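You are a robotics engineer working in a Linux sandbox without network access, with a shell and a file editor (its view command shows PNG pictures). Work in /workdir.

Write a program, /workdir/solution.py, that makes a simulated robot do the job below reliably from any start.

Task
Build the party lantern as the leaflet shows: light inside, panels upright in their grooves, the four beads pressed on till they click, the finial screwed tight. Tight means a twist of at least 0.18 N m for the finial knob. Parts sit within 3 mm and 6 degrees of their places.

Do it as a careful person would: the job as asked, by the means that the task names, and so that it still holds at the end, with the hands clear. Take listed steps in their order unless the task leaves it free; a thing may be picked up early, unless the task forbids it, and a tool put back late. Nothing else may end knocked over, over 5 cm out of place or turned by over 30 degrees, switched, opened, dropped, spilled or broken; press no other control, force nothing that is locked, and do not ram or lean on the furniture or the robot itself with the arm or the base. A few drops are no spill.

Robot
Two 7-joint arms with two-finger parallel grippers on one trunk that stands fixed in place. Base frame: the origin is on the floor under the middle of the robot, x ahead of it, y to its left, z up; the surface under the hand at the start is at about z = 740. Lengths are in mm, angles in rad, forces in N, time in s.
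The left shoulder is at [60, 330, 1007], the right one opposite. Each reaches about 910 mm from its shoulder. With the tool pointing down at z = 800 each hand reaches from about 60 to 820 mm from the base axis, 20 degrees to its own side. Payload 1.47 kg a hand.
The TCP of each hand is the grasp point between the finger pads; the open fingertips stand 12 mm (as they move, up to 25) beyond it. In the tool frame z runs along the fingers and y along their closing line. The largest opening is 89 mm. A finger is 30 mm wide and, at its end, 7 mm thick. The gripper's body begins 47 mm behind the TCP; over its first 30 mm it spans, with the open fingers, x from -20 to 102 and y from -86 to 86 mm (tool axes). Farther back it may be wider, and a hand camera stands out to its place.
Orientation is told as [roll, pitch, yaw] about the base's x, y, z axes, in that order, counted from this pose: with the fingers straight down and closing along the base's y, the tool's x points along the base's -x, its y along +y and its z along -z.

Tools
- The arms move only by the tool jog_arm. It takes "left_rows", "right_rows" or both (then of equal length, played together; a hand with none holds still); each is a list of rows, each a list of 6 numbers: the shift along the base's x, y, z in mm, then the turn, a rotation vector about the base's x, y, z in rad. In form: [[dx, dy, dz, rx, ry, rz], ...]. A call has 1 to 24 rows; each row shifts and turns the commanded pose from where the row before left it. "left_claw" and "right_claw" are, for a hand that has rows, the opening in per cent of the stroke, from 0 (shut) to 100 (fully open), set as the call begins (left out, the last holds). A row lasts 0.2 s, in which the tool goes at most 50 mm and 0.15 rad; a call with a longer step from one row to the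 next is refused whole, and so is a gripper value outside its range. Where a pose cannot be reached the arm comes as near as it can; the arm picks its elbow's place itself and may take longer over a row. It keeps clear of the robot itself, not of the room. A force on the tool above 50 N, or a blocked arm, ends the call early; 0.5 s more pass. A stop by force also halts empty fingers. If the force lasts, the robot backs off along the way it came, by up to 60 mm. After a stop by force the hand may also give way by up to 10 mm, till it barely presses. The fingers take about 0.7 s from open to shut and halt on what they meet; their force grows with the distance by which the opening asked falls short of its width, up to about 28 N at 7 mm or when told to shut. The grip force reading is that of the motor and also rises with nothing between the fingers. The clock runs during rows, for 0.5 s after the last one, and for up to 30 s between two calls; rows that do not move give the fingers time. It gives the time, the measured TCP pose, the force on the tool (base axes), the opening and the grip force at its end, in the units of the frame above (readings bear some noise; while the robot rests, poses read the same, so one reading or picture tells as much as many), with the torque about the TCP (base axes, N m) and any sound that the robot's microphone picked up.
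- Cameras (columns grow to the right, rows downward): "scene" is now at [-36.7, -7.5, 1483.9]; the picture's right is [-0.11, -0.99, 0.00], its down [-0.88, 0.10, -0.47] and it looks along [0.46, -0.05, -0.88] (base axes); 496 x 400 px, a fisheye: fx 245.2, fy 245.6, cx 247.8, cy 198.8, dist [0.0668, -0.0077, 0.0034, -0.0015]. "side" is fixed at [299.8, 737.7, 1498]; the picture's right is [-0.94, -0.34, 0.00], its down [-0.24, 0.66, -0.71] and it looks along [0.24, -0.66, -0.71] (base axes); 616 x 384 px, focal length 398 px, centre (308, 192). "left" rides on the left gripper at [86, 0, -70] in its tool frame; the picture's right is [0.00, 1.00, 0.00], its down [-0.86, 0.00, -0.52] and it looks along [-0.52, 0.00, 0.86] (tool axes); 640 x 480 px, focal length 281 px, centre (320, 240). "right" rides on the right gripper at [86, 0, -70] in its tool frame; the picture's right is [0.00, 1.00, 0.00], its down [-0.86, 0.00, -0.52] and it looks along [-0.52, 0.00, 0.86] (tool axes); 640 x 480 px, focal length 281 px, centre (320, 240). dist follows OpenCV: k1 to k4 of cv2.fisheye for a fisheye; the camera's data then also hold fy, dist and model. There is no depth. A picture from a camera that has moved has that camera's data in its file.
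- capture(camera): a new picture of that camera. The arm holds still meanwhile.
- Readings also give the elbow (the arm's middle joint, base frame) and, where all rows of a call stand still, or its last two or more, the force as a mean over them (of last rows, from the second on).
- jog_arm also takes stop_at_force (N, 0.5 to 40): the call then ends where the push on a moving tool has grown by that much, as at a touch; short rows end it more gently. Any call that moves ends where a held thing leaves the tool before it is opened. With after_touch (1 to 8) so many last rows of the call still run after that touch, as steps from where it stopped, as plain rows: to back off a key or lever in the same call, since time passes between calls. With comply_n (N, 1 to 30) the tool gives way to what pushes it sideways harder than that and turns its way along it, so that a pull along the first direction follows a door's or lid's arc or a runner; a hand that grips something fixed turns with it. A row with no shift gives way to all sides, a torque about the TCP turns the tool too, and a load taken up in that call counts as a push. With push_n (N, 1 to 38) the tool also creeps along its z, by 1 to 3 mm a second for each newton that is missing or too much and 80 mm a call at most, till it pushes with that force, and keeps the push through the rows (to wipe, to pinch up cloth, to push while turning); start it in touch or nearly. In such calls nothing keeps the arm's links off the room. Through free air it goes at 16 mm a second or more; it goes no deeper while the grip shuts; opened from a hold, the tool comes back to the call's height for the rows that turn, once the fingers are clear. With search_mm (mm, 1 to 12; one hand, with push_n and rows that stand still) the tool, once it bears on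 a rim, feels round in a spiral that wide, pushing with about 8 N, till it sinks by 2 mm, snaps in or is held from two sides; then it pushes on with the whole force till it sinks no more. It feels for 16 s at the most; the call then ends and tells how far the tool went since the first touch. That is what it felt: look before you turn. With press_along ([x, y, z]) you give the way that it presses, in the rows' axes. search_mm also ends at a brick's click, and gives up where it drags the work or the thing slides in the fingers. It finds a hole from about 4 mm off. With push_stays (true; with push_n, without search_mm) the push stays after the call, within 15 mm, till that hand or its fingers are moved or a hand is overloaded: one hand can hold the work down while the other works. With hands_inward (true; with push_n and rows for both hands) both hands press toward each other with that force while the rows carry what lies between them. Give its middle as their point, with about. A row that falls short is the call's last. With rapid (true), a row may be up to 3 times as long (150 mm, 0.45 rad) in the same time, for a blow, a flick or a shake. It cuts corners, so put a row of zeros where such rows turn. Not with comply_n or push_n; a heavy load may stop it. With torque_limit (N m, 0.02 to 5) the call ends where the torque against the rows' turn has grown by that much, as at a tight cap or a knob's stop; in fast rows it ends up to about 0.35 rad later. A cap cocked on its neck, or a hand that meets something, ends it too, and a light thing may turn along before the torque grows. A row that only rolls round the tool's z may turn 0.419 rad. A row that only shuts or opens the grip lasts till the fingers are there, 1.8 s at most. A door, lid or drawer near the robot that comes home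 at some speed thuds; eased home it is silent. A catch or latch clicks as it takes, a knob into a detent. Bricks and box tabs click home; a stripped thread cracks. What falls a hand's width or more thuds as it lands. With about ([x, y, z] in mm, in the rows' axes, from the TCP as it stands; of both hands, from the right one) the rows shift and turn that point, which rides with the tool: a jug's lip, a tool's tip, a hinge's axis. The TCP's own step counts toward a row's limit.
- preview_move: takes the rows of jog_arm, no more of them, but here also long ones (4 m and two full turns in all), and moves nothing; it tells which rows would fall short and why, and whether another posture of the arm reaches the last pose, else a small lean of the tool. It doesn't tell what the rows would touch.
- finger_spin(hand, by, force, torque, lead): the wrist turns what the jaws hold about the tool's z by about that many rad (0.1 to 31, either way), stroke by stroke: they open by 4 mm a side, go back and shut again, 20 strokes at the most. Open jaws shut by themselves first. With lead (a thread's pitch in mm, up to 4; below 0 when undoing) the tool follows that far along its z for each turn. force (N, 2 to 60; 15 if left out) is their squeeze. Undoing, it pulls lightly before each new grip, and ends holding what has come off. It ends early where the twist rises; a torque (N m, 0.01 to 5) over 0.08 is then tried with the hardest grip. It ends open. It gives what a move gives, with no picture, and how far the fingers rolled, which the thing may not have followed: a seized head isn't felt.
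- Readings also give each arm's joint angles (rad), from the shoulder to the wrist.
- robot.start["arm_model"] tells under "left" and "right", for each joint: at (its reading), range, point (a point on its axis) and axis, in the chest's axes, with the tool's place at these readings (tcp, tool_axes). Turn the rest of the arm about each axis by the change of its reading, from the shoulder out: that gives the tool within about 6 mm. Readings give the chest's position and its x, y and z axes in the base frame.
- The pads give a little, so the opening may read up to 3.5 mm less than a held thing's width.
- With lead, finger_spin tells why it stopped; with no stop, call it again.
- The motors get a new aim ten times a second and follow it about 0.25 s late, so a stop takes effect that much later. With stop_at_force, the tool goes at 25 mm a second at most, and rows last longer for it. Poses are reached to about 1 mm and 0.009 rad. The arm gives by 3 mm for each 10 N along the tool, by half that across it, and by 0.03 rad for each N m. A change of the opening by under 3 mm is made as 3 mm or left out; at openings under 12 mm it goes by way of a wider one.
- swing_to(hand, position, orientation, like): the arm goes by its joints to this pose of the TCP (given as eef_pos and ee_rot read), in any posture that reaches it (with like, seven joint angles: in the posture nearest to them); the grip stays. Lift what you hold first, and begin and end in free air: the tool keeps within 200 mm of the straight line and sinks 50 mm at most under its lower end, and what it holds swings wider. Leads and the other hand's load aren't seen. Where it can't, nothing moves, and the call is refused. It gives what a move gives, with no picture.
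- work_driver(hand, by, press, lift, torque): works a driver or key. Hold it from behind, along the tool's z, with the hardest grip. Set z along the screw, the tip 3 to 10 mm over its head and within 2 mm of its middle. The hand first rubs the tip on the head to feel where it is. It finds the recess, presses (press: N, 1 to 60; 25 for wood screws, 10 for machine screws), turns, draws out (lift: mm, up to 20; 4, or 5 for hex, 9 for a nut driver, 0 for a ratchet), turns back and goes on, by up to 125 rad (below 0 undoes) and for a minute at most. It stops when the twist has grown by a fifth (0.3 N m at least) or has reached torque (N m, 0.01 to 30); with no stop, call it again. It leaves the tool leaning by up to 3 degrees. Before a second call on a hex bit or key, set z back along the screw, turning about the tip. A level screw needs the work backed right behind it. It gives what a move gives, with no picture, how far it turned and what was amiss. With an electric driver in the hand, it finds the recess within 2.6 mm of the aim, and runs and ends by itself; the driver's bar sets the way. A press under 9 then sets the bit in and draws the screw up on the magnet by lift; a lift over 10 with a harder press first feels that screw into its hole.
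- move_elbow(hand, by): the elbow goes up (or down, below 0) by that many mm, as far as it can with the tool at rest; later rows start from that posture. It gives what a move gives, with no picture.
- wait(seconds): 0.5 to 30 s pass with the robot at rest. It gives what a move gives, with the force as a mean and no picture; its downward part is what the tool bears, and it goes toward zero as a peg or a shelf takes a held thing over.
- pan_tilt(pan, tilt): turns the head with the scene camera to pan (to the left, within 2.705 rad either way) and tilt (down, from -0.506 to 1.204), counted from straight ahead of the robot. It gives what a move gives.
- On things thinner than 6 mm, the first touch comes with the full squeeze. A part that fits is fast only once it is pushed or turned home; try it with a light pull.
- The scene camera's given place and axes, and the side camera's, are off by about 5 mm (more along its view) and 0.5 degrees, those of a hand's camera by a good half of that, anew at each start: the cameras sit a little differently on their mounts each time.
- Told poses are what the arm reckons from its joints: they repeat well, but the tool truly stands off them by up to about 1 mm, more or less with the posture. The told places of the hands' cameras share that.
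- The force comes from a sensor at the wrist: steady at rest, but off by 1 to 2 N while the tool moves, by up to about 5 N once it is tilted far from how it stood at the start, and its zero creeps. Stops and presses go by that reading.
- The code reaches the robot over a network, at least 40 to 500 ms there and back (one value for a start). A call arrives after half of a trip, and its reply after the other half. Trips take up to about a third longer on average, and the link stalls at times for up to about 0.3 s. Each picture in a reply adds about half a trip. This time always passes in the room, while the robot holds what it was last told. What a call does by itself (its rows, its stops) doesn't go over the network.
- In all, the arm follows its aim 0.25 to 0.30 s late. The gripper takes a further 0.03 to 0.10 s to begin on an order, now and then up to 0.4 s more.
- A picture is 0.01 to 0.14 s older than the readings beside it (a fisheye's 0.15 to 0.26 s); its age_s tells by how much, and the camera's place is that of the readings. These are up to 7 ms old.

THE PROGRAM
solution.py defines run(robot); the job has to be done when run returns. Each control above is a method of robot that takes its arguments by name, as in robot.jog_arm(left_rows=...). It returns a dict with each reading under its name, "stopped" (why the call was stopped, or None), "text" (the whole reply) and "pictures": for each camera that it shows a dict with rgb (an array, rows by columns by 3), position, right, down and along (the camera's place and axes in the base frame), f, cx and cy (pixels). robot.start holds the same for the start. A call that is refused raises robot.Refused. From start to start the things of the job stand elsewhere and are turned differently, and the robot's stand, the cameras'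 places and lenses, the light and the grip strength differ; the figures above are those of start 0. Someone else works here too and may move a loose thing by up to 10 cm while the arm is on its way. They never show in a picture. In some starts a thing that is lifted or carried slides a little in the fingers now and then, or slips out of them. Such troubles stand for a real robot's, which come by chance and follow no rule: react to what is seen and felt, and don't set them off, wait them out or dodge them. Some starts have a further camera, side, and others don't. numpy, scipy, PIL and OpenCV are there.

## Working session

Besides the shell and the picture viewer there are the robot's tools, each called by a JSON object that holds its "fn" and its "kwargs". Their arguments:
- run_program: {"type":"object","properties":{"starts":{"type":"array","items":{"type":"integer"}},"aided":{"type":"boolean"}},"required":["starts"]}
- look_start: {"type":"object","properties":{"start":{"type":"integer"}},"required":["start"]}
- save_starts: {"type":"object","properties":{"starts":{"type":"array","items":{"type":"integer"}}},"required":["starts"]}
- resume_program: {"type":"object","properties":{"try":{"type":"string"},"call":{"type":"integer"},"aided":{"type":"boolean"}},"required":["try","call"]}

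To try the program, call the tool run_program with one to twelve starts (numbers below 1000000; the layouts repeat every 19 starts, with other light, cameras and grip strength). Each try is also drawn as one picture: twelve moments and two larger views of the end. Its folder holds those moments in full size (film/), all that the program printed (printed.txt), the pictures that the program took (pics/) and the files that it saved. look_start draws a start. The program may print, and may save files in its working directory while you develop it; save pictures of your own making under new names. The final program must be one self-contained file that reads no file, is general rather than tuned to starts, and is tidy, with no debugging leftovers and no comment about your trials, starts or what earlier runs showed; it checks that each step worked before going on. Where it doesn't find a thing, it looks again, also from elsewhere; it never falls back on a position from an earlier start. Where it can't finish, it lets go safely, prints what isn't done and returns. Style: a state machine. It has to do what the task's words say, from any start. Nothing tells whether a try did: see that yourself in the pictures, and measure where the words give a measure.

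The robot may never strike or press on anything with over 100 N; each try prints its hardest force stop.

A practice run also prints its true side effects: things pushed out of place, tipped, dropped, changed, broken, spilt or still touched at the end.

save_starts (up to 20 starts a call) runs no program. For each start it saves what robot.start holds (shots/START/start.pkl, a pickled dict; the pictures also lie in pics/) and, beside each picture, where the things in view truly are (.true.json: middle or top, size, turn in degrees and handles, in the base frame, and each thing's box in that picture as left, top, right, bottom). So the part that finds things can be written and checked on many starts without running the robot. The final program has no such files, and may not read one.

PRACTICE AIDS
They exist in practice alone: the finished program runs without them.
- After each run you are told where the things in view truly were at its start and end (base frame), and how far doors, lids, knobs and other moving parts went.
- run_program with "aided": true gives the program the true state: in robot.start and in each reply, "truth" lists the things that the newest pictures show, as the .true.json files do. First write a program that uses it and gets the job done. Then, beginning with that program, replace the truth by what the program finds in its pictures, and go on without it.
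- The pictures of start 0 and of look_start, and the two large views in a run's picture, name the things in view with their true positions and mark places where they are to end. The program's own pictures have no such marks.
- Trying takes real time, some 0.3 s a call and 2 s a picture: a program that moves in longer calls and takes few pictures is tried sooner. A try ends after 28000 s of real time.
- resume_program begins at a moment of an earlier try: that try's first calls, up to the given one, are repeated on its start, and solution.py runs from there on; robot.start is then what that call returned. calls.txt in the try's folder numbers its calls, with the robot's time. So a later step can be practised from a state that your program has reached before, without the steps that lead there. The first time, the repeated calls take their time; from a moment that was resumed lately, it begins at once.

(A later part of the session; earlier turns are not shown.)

View /workdir/v/a.png

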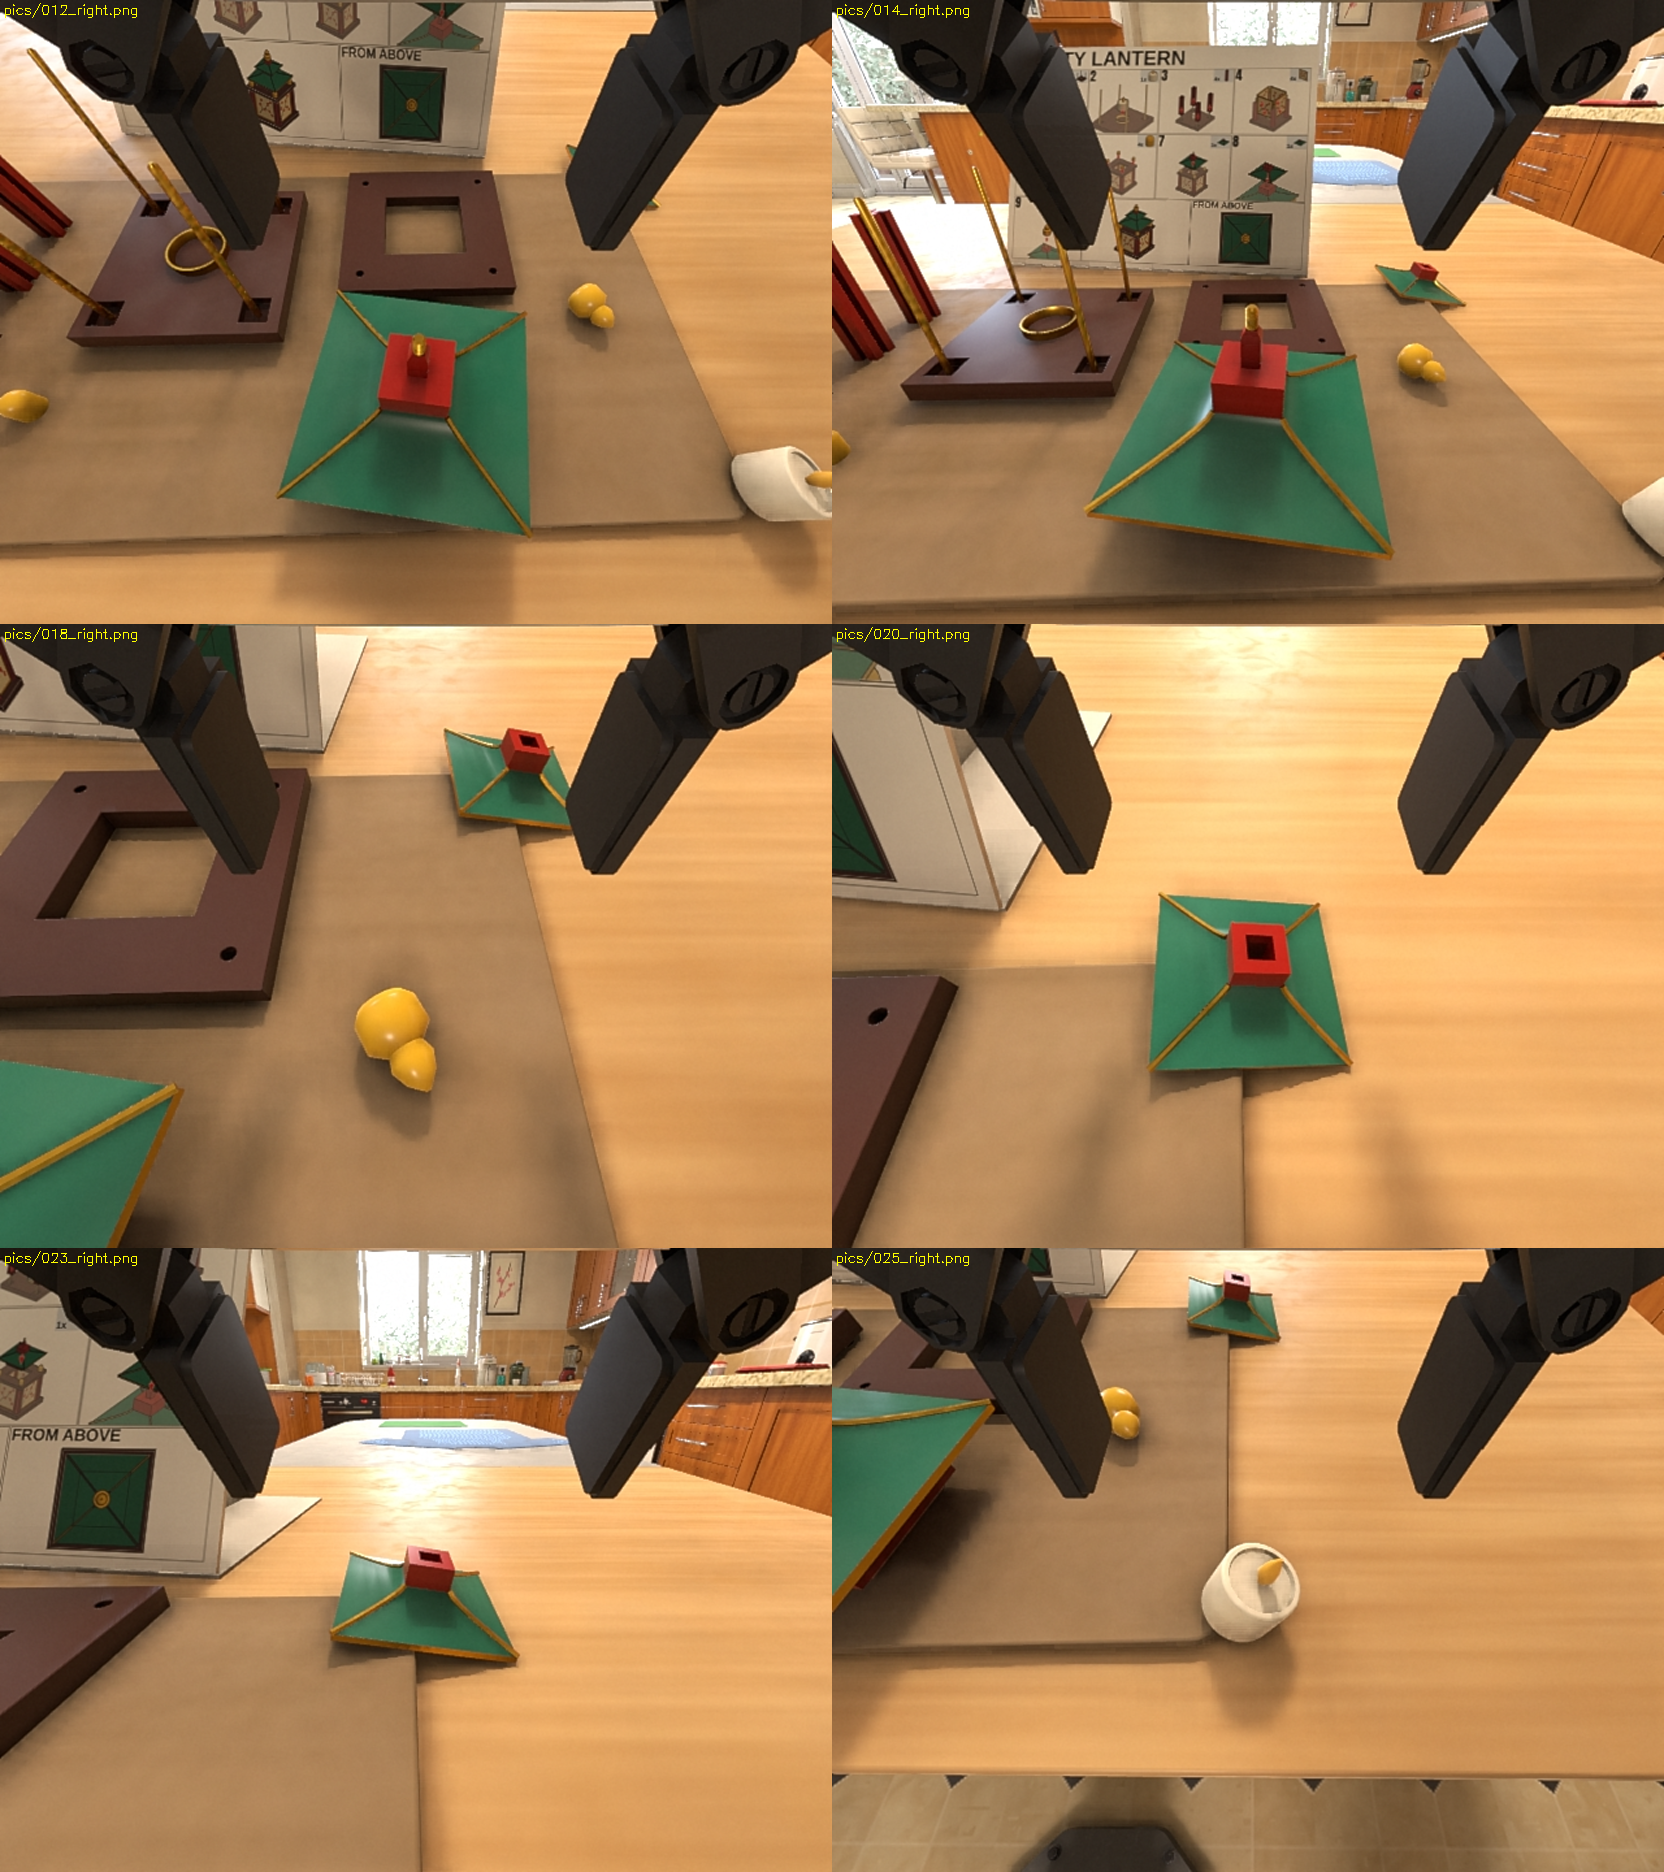

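View /workdir/v/b.png

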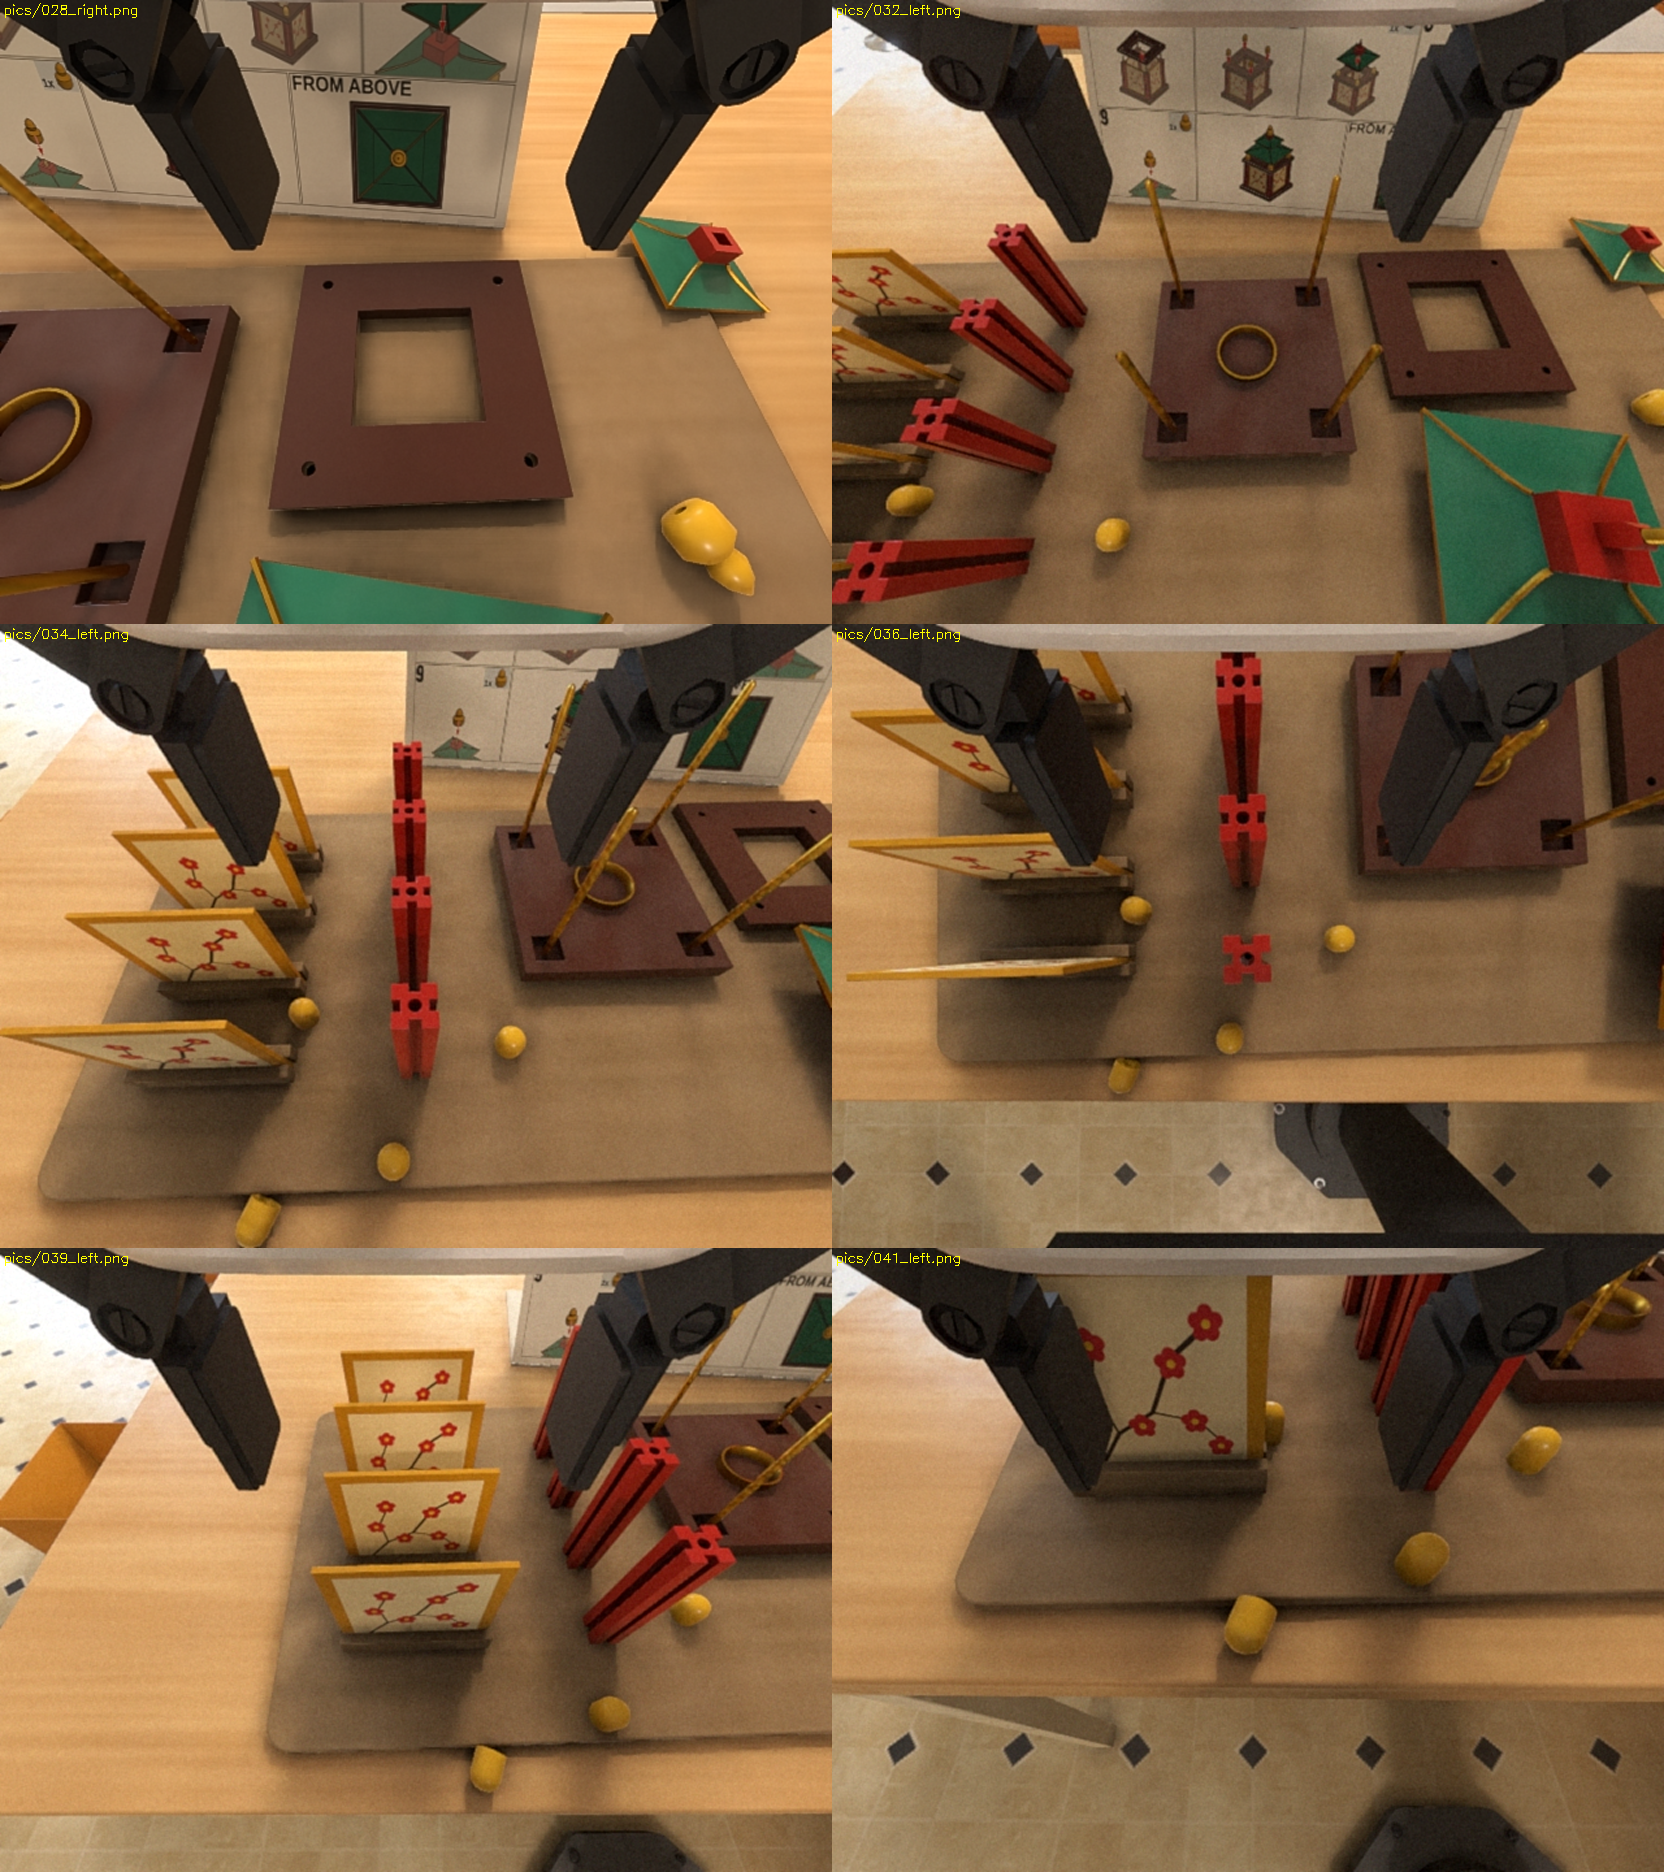

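```bash
cd /workdir; ls -l --time-style=full-iso runs/002_start0 runs/002_start0/pics | sed -n '1,12p;45,50p'; python3 - <<'EOF'
import pickle,numpy as np
from scipy.spatial.transform import Rotation as Rot
R0=np.diag([-1.,1.,-1.])
for s in range(0,19,2):
    d=pickle.load(open(f'shots/{s}/start.pkl','rb'))
    for h in ('left','right'):
        p=d['pictures'][h]; m=d['arm_model'][h]
        R=Rot.from_euler('xyz',d[h+'_ee_rot']).as_matrix()@R0
        print(s,h,np.round(R.T@(p['position']-d[h+'_eef_pos']),2),np.round(R.T@p['along'],4),np.round(R.T@p['right'],4),p['f'],p['cx'],p['cy'],p['rgb'].shape, p.get('dist'))
EOF
cat > explore_base.py <<'EOF'
import numpy as np, pickle, math, time
from scipy.spatial.transform import Rotation as Rot
R0=np.diag([-1.,1.,-1.])
def Rof(rpy): return Rot.from_euler('xyz',rpy).as_matrix()@R0
def Rz(a): return Rot.from_rotvec([0,0,a]).as_matrix()
def Ry(a): return Rot.from_rotvec([0,a,0]).as_matrix()
class A:
    def __init__(s,robot): s.r=robot; s.last=robot.start; s.log=[]
    def pose(s,h): return np.array(s.last[h+'_eef_pos']),Rof(s.last[h+'_ee_rot'])
    def go(s,h,p,R,claw=None,v=45,w=0.14,**k):
        p0,Ra=s.pose(h); d=np.array(p)-p0; rv=Rot.from_matrix(R@Ra.T).as_rotvec()
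        n=max(1,int(math.ceil(max(np.linalg.norm(d)/v,np.linalg.norm(rv)/w))))
        rows=[list(d/n)+list(rv/n)]*n
        t=time.time()
        while rows:
            kw={h+'_rows':rows[:24]}; kw.update(k)
            if claw is not None: kw[h+'_claw']=claw
            s.last=s.r.jog_arm(**kw); rows=rows[24:]
            if s.last['stopped']: break
        p1,R1=s.pose(h)
        print('go',h,np.round(p,1),'err',np.round(p1-p,1),np.round(Rot.from_matrix(R1@R.T).as_rotvec(),3),s.last['stopped'],s.last['clock'],'rt %.1f'%(time.time()-t), s.last[h+'_joint angles'])
    def still(s,h,claw=None,n=1):
        kw={h+'_rows':[[0]*6]*n}
        if claw is not None: kw[h+'_claw']=claw
        s.last=s.r.jog_arm(**kw)
        print('still',s.last[h+'_eef_pos'],s.last[h+'_opening'],s.last[h+'_gripper_force'],s.last['clock'])
    def cap(s,h,name):
        t=time.time()
        c=s.r.capture(camera=h); s.log.append((name,h,c['pictures'][h],{k:v for k,v in s.last.items() if k not in('pictures',)}))
        print('cap',name,'rt %.1f'%(time.time()-t))
        return c
    def view(s,h,target,dist,rpy,name,off=(0,0)):
        R=Rof(rpy); al=R@np.array([-.517,0,.856]); dn=R@np.array([-.856,0,-.517]); 
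        cam=np.array(target)-al*dist+dn*off[0]
        s.go(h,cam-R@np.array([86,0,-70.]),R); s.cap(h,name)
    def save(s): pickle.dump(s.log,open('log.pkl','wb'))
EOF
cp explore_base.py solution.py; cat >> solution.py <<'EOF'
def run(robot):
    a=A(robot)
    r=robot.preview_move(left_rows=[[0,0,0,0,0,1.5],[0,0,0,0,0,1.5],[0,0,0,0,0,1.5],[0,0,0,0,0,1.5],[600,0,0,0,0,0]]); print(r)
    r=robot.preview_move(left_rows=[[0,0,-20,0,0,.2]]); print(r)
    r=robot.preview_move(left_rows=[[0,0,-20,0,0,-1.2]]); print(r)
    a.go('right',[400,-250,1050],Rof([0,0,0]))
    a.go('left',[400,130,1020],Rof([0,0,0]))
    # right hand looks along +y
    R=Rz(math.pi/2)@Ry(-1.03)@R0
    r=robot.preview_move(right_rows=[[0,0,0]+list(Rot.from_matrix(R@R0.T).as_rotvec())]); print(r)
    R=Rz(math.pi/2)@Ry(math.pi/2+0.54)@Rz(math.pi)@R0
    r=robot.preview_move(right_rows=[[0,0,0]+list(Rot.from_matrix(R@R0.T).as_rotvec())]); print(r)
    R=Rz(1.0)@Ry(-1.03)@R0
    a.view('right',[400,130,1040],230,[0,-1.03,1.0],'hand')
    a.go('left',[400,130,1020],Rof([0,0,1.0])); a.cap('right','back')
    a.still('left',45); a.cap('right','back45'); a.cap('left','own45')
    a.still('left',0); a.cap('right','back0'); a.cap('left','own0')
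    a.go('left',[400,130,1020],Rof([0,0,1.0+math.pi/2])); a.cap('right','side0')
    a.still('left',100); a.cap('right','side100')
    a.go('left',[400,130,1020],Rof([0,0,1.0+math.pi])); a.cap('right','front100')
    a.go('left',[400,130,1120],Rof([0,0,1.0+math.pi])); a.cap('right','front100')
    a.go('left',[400,130,1120],Rof([0,0,1.0+math.pi/2])); a.cap('right','side100')
    a.save()
EOF
```

```text
runs/002_start0:
total 14808
-rw-r--r-- 1 agent agent      596 1970-01-01 00:00:00.000000000 +0000 calls.txt
drwxr-xr-x 2 agent agent     4096 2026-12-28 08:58:57.269449314 +0000 film
-rw-r--r-- 1 agent agent  1266842 1970-01-01 00:00:00.000000000 +0000 film.png
-rw-r--r-- 1 agent agent 13865046 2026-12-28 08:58:40.997450045 +0000 log.pkl
drwxr-xr-x 2 agent agent     4096 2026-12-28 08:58:40.968952810 +0000 pics
-rw-r--r-- 1 agent agent     6057 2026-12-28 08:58:39.221450125 +0000 printed.txt
-rw-r--r-- 1 agent agent     2656 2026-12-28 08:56:23.205496529 +0000 solution.py

runs/002_start0/pics:
total 7900
-rw-r--r-- 1 agent agent    192 1970-01-01 00:00:00.000000000 +0000 036_left.json
-rw-r--r-- 1 agent agent 475905 1970-01-01 00:00:00.000000000 +0000 036_left.png
-rw-r--r-- 1 agent agent    193 1970-01-01 00:00:00.000000000 +0000 039_left.json
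-rw-r--r-- 1 agent agent 490745 1970-01-01 00:00:00.000000000 +0000 039_left.png
-rw-r--r-- 1 agent agent    192 1970-01-01 00:00:00.000000000 +0000 041_left.json
-rw-r--r-- 1 agent agent 474302 1970-01-01 00:00:00.000000000 +0000 041_left.png
0 left [ 85.3   0.2 -70.5] [-5.160e-01 -6.000e-04  8.566e-01] [-1.5e-03  1.0e+00 -2.0e-04] 281.0 320.0 240.0 (480, 640, 3) None
0 right [ 8.52e+01  7.00e-02 -7.03e+01] [-5.17e-01 -7.00e-04  8.56e-01] [-1.e-04  1.e+00  8.e-04] 281.0 320.0 240.0 (480, 640, 3) None
2 left [ 86.6    0.77 -70.1 ] [-0.518   0.0009  0.8554] [ 1.e-03  1.e+00 -4.e-04] 281.0 320.0 240.0 (480, 640, 3) None
2 right [ 86.2   0.7 -70.2] [-0.518   0.001   0.8554] [ 1.0e-04  1.0e+00 -1.1e-03] 281.0 320.0 240.0 (480, 640, 3) None
4 left [ 85.8  -1.  -70.5] [-0.5157  0.0011  0.8567] [-1.0e-04  1.0e+00 -1.3e-03] 281.0 320.0 240.0 (480, 640, 3) None
4 right [ 85.93  -0.97 -70.49] [-0.516   0.0018  0.8565] [ 4.0e-04  1.0e+00 -1.8e-03] 281.0 320.0 240.0 (480, 640, 3) None
6 left [ 86.16   1.27 -70.37] [-0.516   0.0013  0.8565] [-5.0e-04  1.0e+00 -1.7e-03] 281.0 320.0 240.0 (480, 640, 3) None
6 right [ 85.9   1.  -70.5] [-0.517   0.0014  0.856 ] [ 4.0e-04  1.0e+00 -1.3e-03] 281.0 320.0 240.0 (480, 640, 3) None
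8 left [ 87.2  -0.7 -69.9] [-0.5171  0.0018  0.8559] [ 7.0e-04  1.0e+00 -1.8e-03] 281.0 320.0 240.0 (480, 640, 3) None
8 right [ 87.06  -0.1  -70.37] [-5.159e-01  6.000e-04  8.566e-01] [-5.e-04  1.e+00 -9.e-04] 281.0 320.0 240.0 (480, 640, 3) None
10 left [ 86.4   1.  -70.4] [-5.181e-01  3.000e-04  8.554e-01] [-3.e-04  1.e+00 -5.e-04] 281.0 320.0 240.0 (480, 640, 3) None
10 right [ 86.3   1.1 -70.5] [-5.181e-01 -5.000e-04  8.553e-01] [-5.e-04  1.e+00  4.e-04] 281.0 320.0 240.0 (480, 640, 3) None
12 left [ 86.76  -0.83 -70.47] [-5.17e-01  3.00e-04  8.56e-01] [ 2.e-04  1.e+00 -2.e-04] 281.0 320.0 240.0 (480, 640, 3) None
12 right [ 86.54  -0.65 -69.93] [-5.177e-01  7.000e-04  8.556e-01] [1.5e-03 1.0e+00 2.0e-04] 281.0 320.0 240.0 (480, 640, 3) None
14 left [ 85.84   0.47 -70.23] [-0.5181  0.0009  0.8554] [ 8.e-04  1.e+00 -7.e-04] 281.0 320.0 240.0 (480, 640, 3) None
14 right [ 85.7    0.49 -70.  ] [-0.5183  0.0014  0.8552] [ 1.9e-03  1.0e+00 -5.0e-04] 281.0 320.0 240.0 (480, 640, 3) None
16 left [ 87.    0.2 -70.1] [-5.179e-01  7.000e-04  8.555e-01] [-6.0e-04  1.0e+00 -1.1e-03] 281.0 320.0 240.0 (480, 640, 3) None
16 right [ 86.5   0.  -70.2] [-5.168e-01  4.000e-04  8.561e-01] [-0.0011  1.     -0.0012] 281.0 320.0 240.0 (480, 640, 3) None
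18 left [ 8.534e+01  7.000e-02 -7.013e+01] [-0.5178  0.001   0.8556] [-4.0e-04  1.0e+00 -1.4e-03] 281.0 320.0 240.0 (480, 640, 3) None
18 right [ 85.36  -0.17 -70.37] [-5.171e-01  5.000e-04  8.560e-01] [ 4.e-04  1.e+00 -4.e-04] 281.0 320.0 240.0 (480, 640, 3) None
```

{"fn": "run_program", "kwargs": {"starts": [3], "aided": true}}

```text
start 3: the program ran to its end; ended at 26 s after 27 calls; force stops 0; side effects: none; picture: runs/003_start3/film.png
truly, at the start (base frame, mm): lantern base middle [435.0, 16.0, 822.0], turned -90.0 degrees; battery light middle [286.0, -380.0, 768.0], turned -84.0 degrees; lantern post middle [306.0, 171.0, 804.0], turned -90.0 degrees; lantern post middle [366.0, 171.0, 804.0], turned -90.0 degrees; lantern post middle [426.0, 171.0, 804.0], turned -90.0 degrees; lantern post middle [486.0, 171.0, 804.0], turned -90.0 degrees; blossom panel middle [304.0, 301.0, 799.0], turned -90.0 degrees; blossom panel middle [364.0, 301.0, 799.0], turned -90.0 degrees; blossom panel middle [424.0, 301.0, 799.0], turned -90.0 degrees; blossom panel middle [484.0, 301.0, 799.0], turned -90.0 degrees; top frame middle [463.0, -191.0, 755.0], turned 80.0 degrees; large roof middle [280.0, -172.0, 804.0], turned 19.0 degrees; small roof middle [451.0, -346.0, 762.0], turned 6.0 degrees; corner bead middle [422.0, 216.0, 759.0], turned 59.0 degrees; corner bead middle [236.0, 81.0, 759.0], turned 95.0 degrees; corner bead middle [320.0, 84.0, 759.0], turned -87.0 degrees
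truly, at the end (base frame, mm): lantern base middle [435.0, 16.0, 822.0], turned -90.0 degrees; battery light middle [286.0, -380.0, 768.0], turned -84.0 degrees; lantern post middle [306.0, 171.0, 804.0], turned -90.0 degrees; lantern post middle [366.0, 171.0, 804.0], turned -90.0 degrees; lantern post middle [426.0, 171.0, 804.0], turned -90.0 degrees; lantern post middle [486.0, 171.0, 804.0], turned -90.0 degrees; blossom panel middle [304.0, 301.0, 799.0], turned -90.0 degrees; blossom panel middle [364.0, 301.0, 799.0], turned -90.0 degrees; blossom panel middle [424.0, 301.0, 799.0], turned -90.0 degrees; blossom panel middle [484.0, 301.0, 799.0], turned -90.0 degrees; top frame middle [463.0, -191.0, 755.0], turned 80.0 degrees; large roof middle [280.0, -172.0, 804.0], turned 19.0 degrees; small roof middle [451.0, -346.0, 762.0], turned 6.0 degrees; corner bead middle [422.0, 216.0, 759.0], turned 59.0 degrees; corner bead middle [236.0, 81.0, 759.0], turned 95.0 degrees; corner bead middle [320.0, 84.0, 759.0], turned -87.0 degrees
'yaw': -90.0, 'tilt': 2, 'foot_top_z': [749.0, 850.0]}, {'name': 'blossom panel', 'centre': [364.0, 301.0, 799.0], 'size': [96.0, 4.0, 101.0], 'yaw': -90.0, 'tilt': 2, 'foot_top_z': [749.0, 850.0]}, {'name': 'blossom panel', 'centre': [424.0, 301.0, 799.0], 'size': [96.0, 4.0, 101.0], 'yaw': -90.0, 'tilt': 2, 'foot_top_z': [749.0, 850.0]}, {'name': 'blossom panel', 'centre': [484.0, 301.0, 799.0], 'size': [96.0, 4.0, 101.0], 'yaw': -90.0, 'tilt': 2, 'foot_top_z': [749.0, 850.0]}, {'name': 'top frame', 'centre': [463.0, -191.0, 755.0], 'size': [144.0, 144.0, 12.0], 'yaw': 80.0, 'tilt': 0, 'foot_top_z': [749.0, 761.0]}, {'name': 'large roof', 'centre': [280.0, -172.0, 804.0], 'size': [132.0, 132.0, 110.0], 'yaw': 19.0, 'tilt': 0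, 'foot_top_z': [749.0, 859.0]}, {'name': 'small roof', 'centre': [451.0, -346.0, 762.0], 'size': [80.0, 80.0, 26.0], 'yaw': 6.0, 'tilt': 0, 'foot_top_z': [749.0, 775.0]}, {'name': 'corner bead', 'centre': [422.0, 216.0, 759.0], 'size': [18.0, 18.0, 21.0], 'yaw': 59.0, 'tilt': 0, 'foot_top_z': [749.0, 770.0]}, {'name': 'corner bead', 'centre': [236.0, 81.0, 759.0], 'size': [18.0, 18.0, 21.0], 'yaw': 95.0, 'tilt': 0, 'foot_top_z': [749.0, 770.0]}, {'name': 'corner bead', 'centre': [320.0, 84.0, 759.0], 'size': [18.0, 18.0, 21.0], 'yaw': -87.0, 'tilt': 0, 'foot_top_z': [749.0, 770.0]}], 'pictures': {}}
go right [ 332.1   24.2 1077.1] err [ 0.1 -1.2 -0.8] [ 0.003  0.004 -0.004] None 7.5 rt 8.6 [1.138, -0.627, -0.391, 2.772, -0.698, -0.056, -2.726]
cap hand rt 4.0
go left [ 400  130 1020] err [-0.4 -0.6  0.5] [ 0.002 -0.001  0.002] None 9.9 rt 5.5 [1.347, -0.384, -0.7, 2.169, -0.255, 1.279, -1.381]
cap back rt 1.6
still [399.6, 129.5, 1020.6] 40.5 0.1 11.3
cap back45 rt 1.6
cap own45 rt 1.6
still [399.6, 129.5, 1020.6] 0.0 20.6 12.9
cap back0 rt 2.5
cap own0 rt 1.4
go left [ 400  130 1020] err [-0.3 -0.3 -1.4] [-0.001 -0.002  0.003] None 16.3 rt 8.4 [1.089, -0.325, -0.489, 2.18, -0.159, 1.251, 0.105]
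cap side0 rt 1.6
still [399.9, 129.4, 1018.8] 88.8 0.0 17.9
cap side100 rt 1.6
go left [ 400  130 1020] err [-0.2 -0.6 -0.1] [-0.001 -0.002 -0.003] None 21.2 rt 8.4 [0.853, -0.295, -0.283, 2.18, -0.087, 1.244, 1.606]
cap front100 rt 1.7
go left [ 400  130 1120] err [0.1 0.3 0.3] [-0.002 -0.003 -0.003] None 22.6 rt 3.1 [0.89, -0.284, -0.295, 1.881, -0.082, 1.531, 1.606]
cap front100 rt 1.9
go left [ 400  130 1120] err [ 0.2 -0.2  0.2] [ 0.005 -0.001  0.003] None 25.9 rt 7.3 [1.082, -0.3, -0.447, 1.874, -0.134, 1.541, 0.089]
cap side100 rt 2.6
```

```bash
cd /workdir; d=$(ls -d runs/*start3 | tail -1); cat $d/printed.txt | cut -c1-900; python3 mont.py v/a.png $(ls $d/pics/*.png | grep -v 000_) -r -c 3
```

```text
{'stopped': None, 'text': 'left hand would fall short: row 5 (row 5: the arm is stretched; short by 304.0 mm and 0.0 rad; no clear posture reaches the last pose from here)', 'left hand would fall short': 'row 5 (row 5: the arm is stretched; short by 304.0 mm and 0.0 rad; no clear posture reaches the last pose from here)', 'truth': [{'name': 'lantern base', 'centre': [435.0, 16.0, 822.0], 'size': [150.0, 150.0, 146.0], 'yaw': -90.0, 'tilt': 0, 'foot_top_z': [749.0, 895.0]}, {'name': 'battery light', 'centre': [286.0, -380.0, 768.0], 'size': [38.0, 38.0, 47.0], 'yaw': -84.0, 'tilt': 20, 'foot_top_z': [739.0, 797.0]}, {'name': 'lantern post', 'centre': [306.0, 171.0, 804.0], 'size': [20.0, 20.0, 110.0], 'yaw': -90.0, 'tilt': 0, 'foot_top_z': [749.0, 859.0]}, {'name': 'lantern post', 'centre': [366.0, 171.0, 804.0], 'size': [20.0, 20.0, 110.0], 'yaw': -90.0, 'tilt': 0, 'foot_top_z': [749.0, 
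{'stopped': None, 'text': 'every row is in reach', 'every row is in reach': '', 'truth': [{'name': 'lantern base', 'centre': [435.0, 16.0, 822.0], 'size': [150.0, 150.0, 146.0], 'yaw': -90.0, 'tilt': 0, 'foot_top_z': [749.0, 895.0]}, {'name': 'battery light', 'centre': [286.0, -380.0, 768.0], 'size': [38.0, 38.0, 47.0], 'yaw': -84.0, 'tilt': 20, 'foot_top_z': [739.0, 797.0]}, {'name': 'lantern post', 'centre': [306.0, 171.0, 804.0], 'size': [20.0, 20.0, 110.0], 'yaw': -90.0, 'tilt': 0, 'foot_top_z': [749.0, 859.0]}, {'name': 'lantern post', 'centre': [366.0, 171.0, 804.0], 'size': [20.0, 20.0, 110.0], 'yaw': -90.0, 'tilt': 0, 'foot_top_z': [749.0, 859.0]}, {'name': 'lantern post', 'centre': [426.0, 171.0, 804.0], 'size': [20.0, 20.0, 110.0], 'yaw': -90.0, 'tilt': 0, 'foot_top_z': [749.0, 859.0]}, {'name': 'lantern post', 'centre': [486.0, 171.0, 804.0], 'size': [20.0, 20.0, 110.0], 'yaw'
{'stopped': None, 'text': 'every row is in reach', 'every row is in reach': '', 'truth': [{'name': 'lantern base', 'centre': [435.0, 16.0, 822.0], 'size': [150.0, 150.0, 146.0], 'yaw': -90.0, 'tilt': 0, 'foot_top_z': [749.0, 895.0]}, {'name': 'battery light', 'centre': [286.0, -380.0, 768.0], 'size': [38.0, 38.0, 47.0], 'yaw': -84.0, 'tilt': 20, 'foot_top_z': [739.0, 797.0]}, {'name': 'lantern post', 'centre': [306.0, 171.0, 804.0], 'size': [20.0, 20.0, 110.0], 'yaw': -90.0, 'tilt': 0, 'foot_top_z': [749.0, 859.0]}, {'name': 'lantern post', 'centre': [366.0, 171.0, 804.0], 'size': [20.0, 20.0, 110.0], 'yaw': -90.0, 'tilt': 0, 'foot_top_z': [749.0, 859.0]}, {'name': 'lantern post', 'centre': [426.0, 171.0, 804.0], 'size': [20.0, 20.0, 110.0], 'yaw': -90.0, 'tilt': 0, 'foot_top_z': [749.0, 859.0]}, {'name': 'lantern post', 'centre': [486.0, 171.0, 804.0], 'size': [20.0, 20.0, 110.0], 'yaw'
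go right [ 400 -250 1050] err [0.3 0.2 0.1] [0. 0. 0.] None 2.6 rt 5.1 [0.333, -0.443, -0.082, 2.227, -0.037, 1.356, -2.875]
go left [ 400  130 1020] err [-0.1  0.7 -0.1] [ 0.004 -0.002  0.002] None 3.6 rt 2.5 [1.562, -0.469, -0.862, 2.162, -0.367, 1.316, -2.286]
{'stopped': None, 'text': 'right hand would fall short: row 1 (row 1: joint 2, 7 at its end (1 is at the shoulder); short by 1.0 mm and 0.576 rad; another posture of the arm reaches the last pose)', 'right hand would fall short': 'row 1 (row 1: joint 2, 7 at its end (1 is at the shoulder); short by 1.0 mm and 0.576 rad; another posture of the arm reaches the last pose)', 'truth': [{'name': 'lantern base', 'centre': [435.0, 16.0, 822.0], 'size': [150.0, 150.0, 146.0], 'yaw': -90.0, 'tilt': 0, 'foot_top_z': [749.0, 895.0]}, {'name': 'battery light', 'centre': [286.0, -380.0, 768.0], 'size': [38.0, 38.0, 47.0], 'yaw': -84.0, 'tilt': 20, 'foot_top_z': [739.0, 797.0]}, {'name': 'lantern post', 'centre': [306.0, 171.0, 804.0], 'size': [20.0, 20.0, 110.0], 'yaw': -90.0, 'tilt': 0, 'foot_top_z': [749.0, 859.0]}, {'name': 'lantern post', 'centre': [366.0, 171.0, 804.0], 'size': [20.0, 20.0, 110.0
{'stopped': None, 'text': 'every row is in reach', 'every row is in reach': '', 'truth': [{'name': 'lantern base', 'centre': [435.0, 16.0, 822.0], 'size': [150.0, 150.0, 146.0], 'yaw': -90.0, 'tilt': 0, 'foot_top_z': [749.0, 895.0]}, {'name': 'battery light', 'centre': [286.0, -380.0, 768.0], 'size': [38.0, 38.0, 47.0], 'yaw': -84.0, 'tilt': 20, 'foot_top_z': [739.0, 797.0]}, {'name': 'lantern post', 'centre': [306.0, 171.0, 804.0], 'size': [20.0, 20.0, 110.0], 'yaw': -90.0, 'tilt': 0, 'foot_top_z': [749.0, 859.0]}, {'name': 'lantern post', 'centre': [366.0, 171.0, 804.0], 'size': [20.0, 20.0, 110.0], 'yaw': -90.0, 'tilt': 0, 'foot_top_z':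 [749.0, 859.0]}, {'name': 'lantern post', 'centre': [426.0, 171.0, 804.0], 'size': [20.0, 20.0, 110.0], 'yaw': -90.0, 'tilt': 0, 'foot_top_z': [749.0, 859.0]}, {'name': 'lantern post', 'centre': [486.0, 171.0, 804.0], 'size': [20.0, 20.0, 110.0], 'yaw'
go right [ 332.1   24.2 1077.1] err [ 0.1 -1.2 -0.8] [ 0.003  0.004 -0.004] None 7.5 rt 8.6 [1.138, -0.627, -0.391, 2.772, -0.698, -0.056, -2.726]
cap hand rt 4.0
go left [ 400  130 1020] err [-0.4 -0.6  0.5] [ 0.002 -0.001  0.002] None 9.9 rt 5.5 [1.347, -0.384, -0.7, 2.169, -0.255, 1.279, -1.381]
cap back rt 1.6
still [399.6, 129.5, 1020.6] 40.5 0.1 11.3
cap back45 rt 1.6
cap own45 rt 1.6
still [399.6, 129.5, 1020.6] 0.0 20.6 12.9
cap back0 rt 2.5
cap own0 rt 1.4
go left [ 400  130 1020] err [-0.3 -0.3 -1.4] [-0.001 -0.002  0.003] None 16.3 rt 8.4 [1.089, -0.325, -0.489, 2.18, -0.159, 1.251, 0.105]
cap side0 rt 1.6
still [399.9, 129.4, 1018.8] 88.8 0.0 17.9
cap side100 rt 1.6
go left [ 400  130 1020] err [-0.2 -0.6 -0.1] [-0.001 -0.002 -0.003] None 21.2 rt 8.4 [0.853, -0.295, -0.283, 2.18, -0.087, 1.244, 1.606]
cap front100 rt 1.7
go left [ 400  130 1120] err [0.1 0.3 0.3] [-0.002 -0.003 -0.003] None 22.6 rt 3.1 [0.89, -0.284, -0.295, 1.881, -0.082, 1.531, 1.606]
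cap front100 rt 1.9
go left [ 400  130 1120] err [ 0.2 -0.2  0.2] [ 0.005 -0.001  0.003] None 25.9 rt 7.3 [1.082, -0.3, -0.447, 1.874, -0.134, 1.541, 0.089]
cap side100 rt 2.6
```

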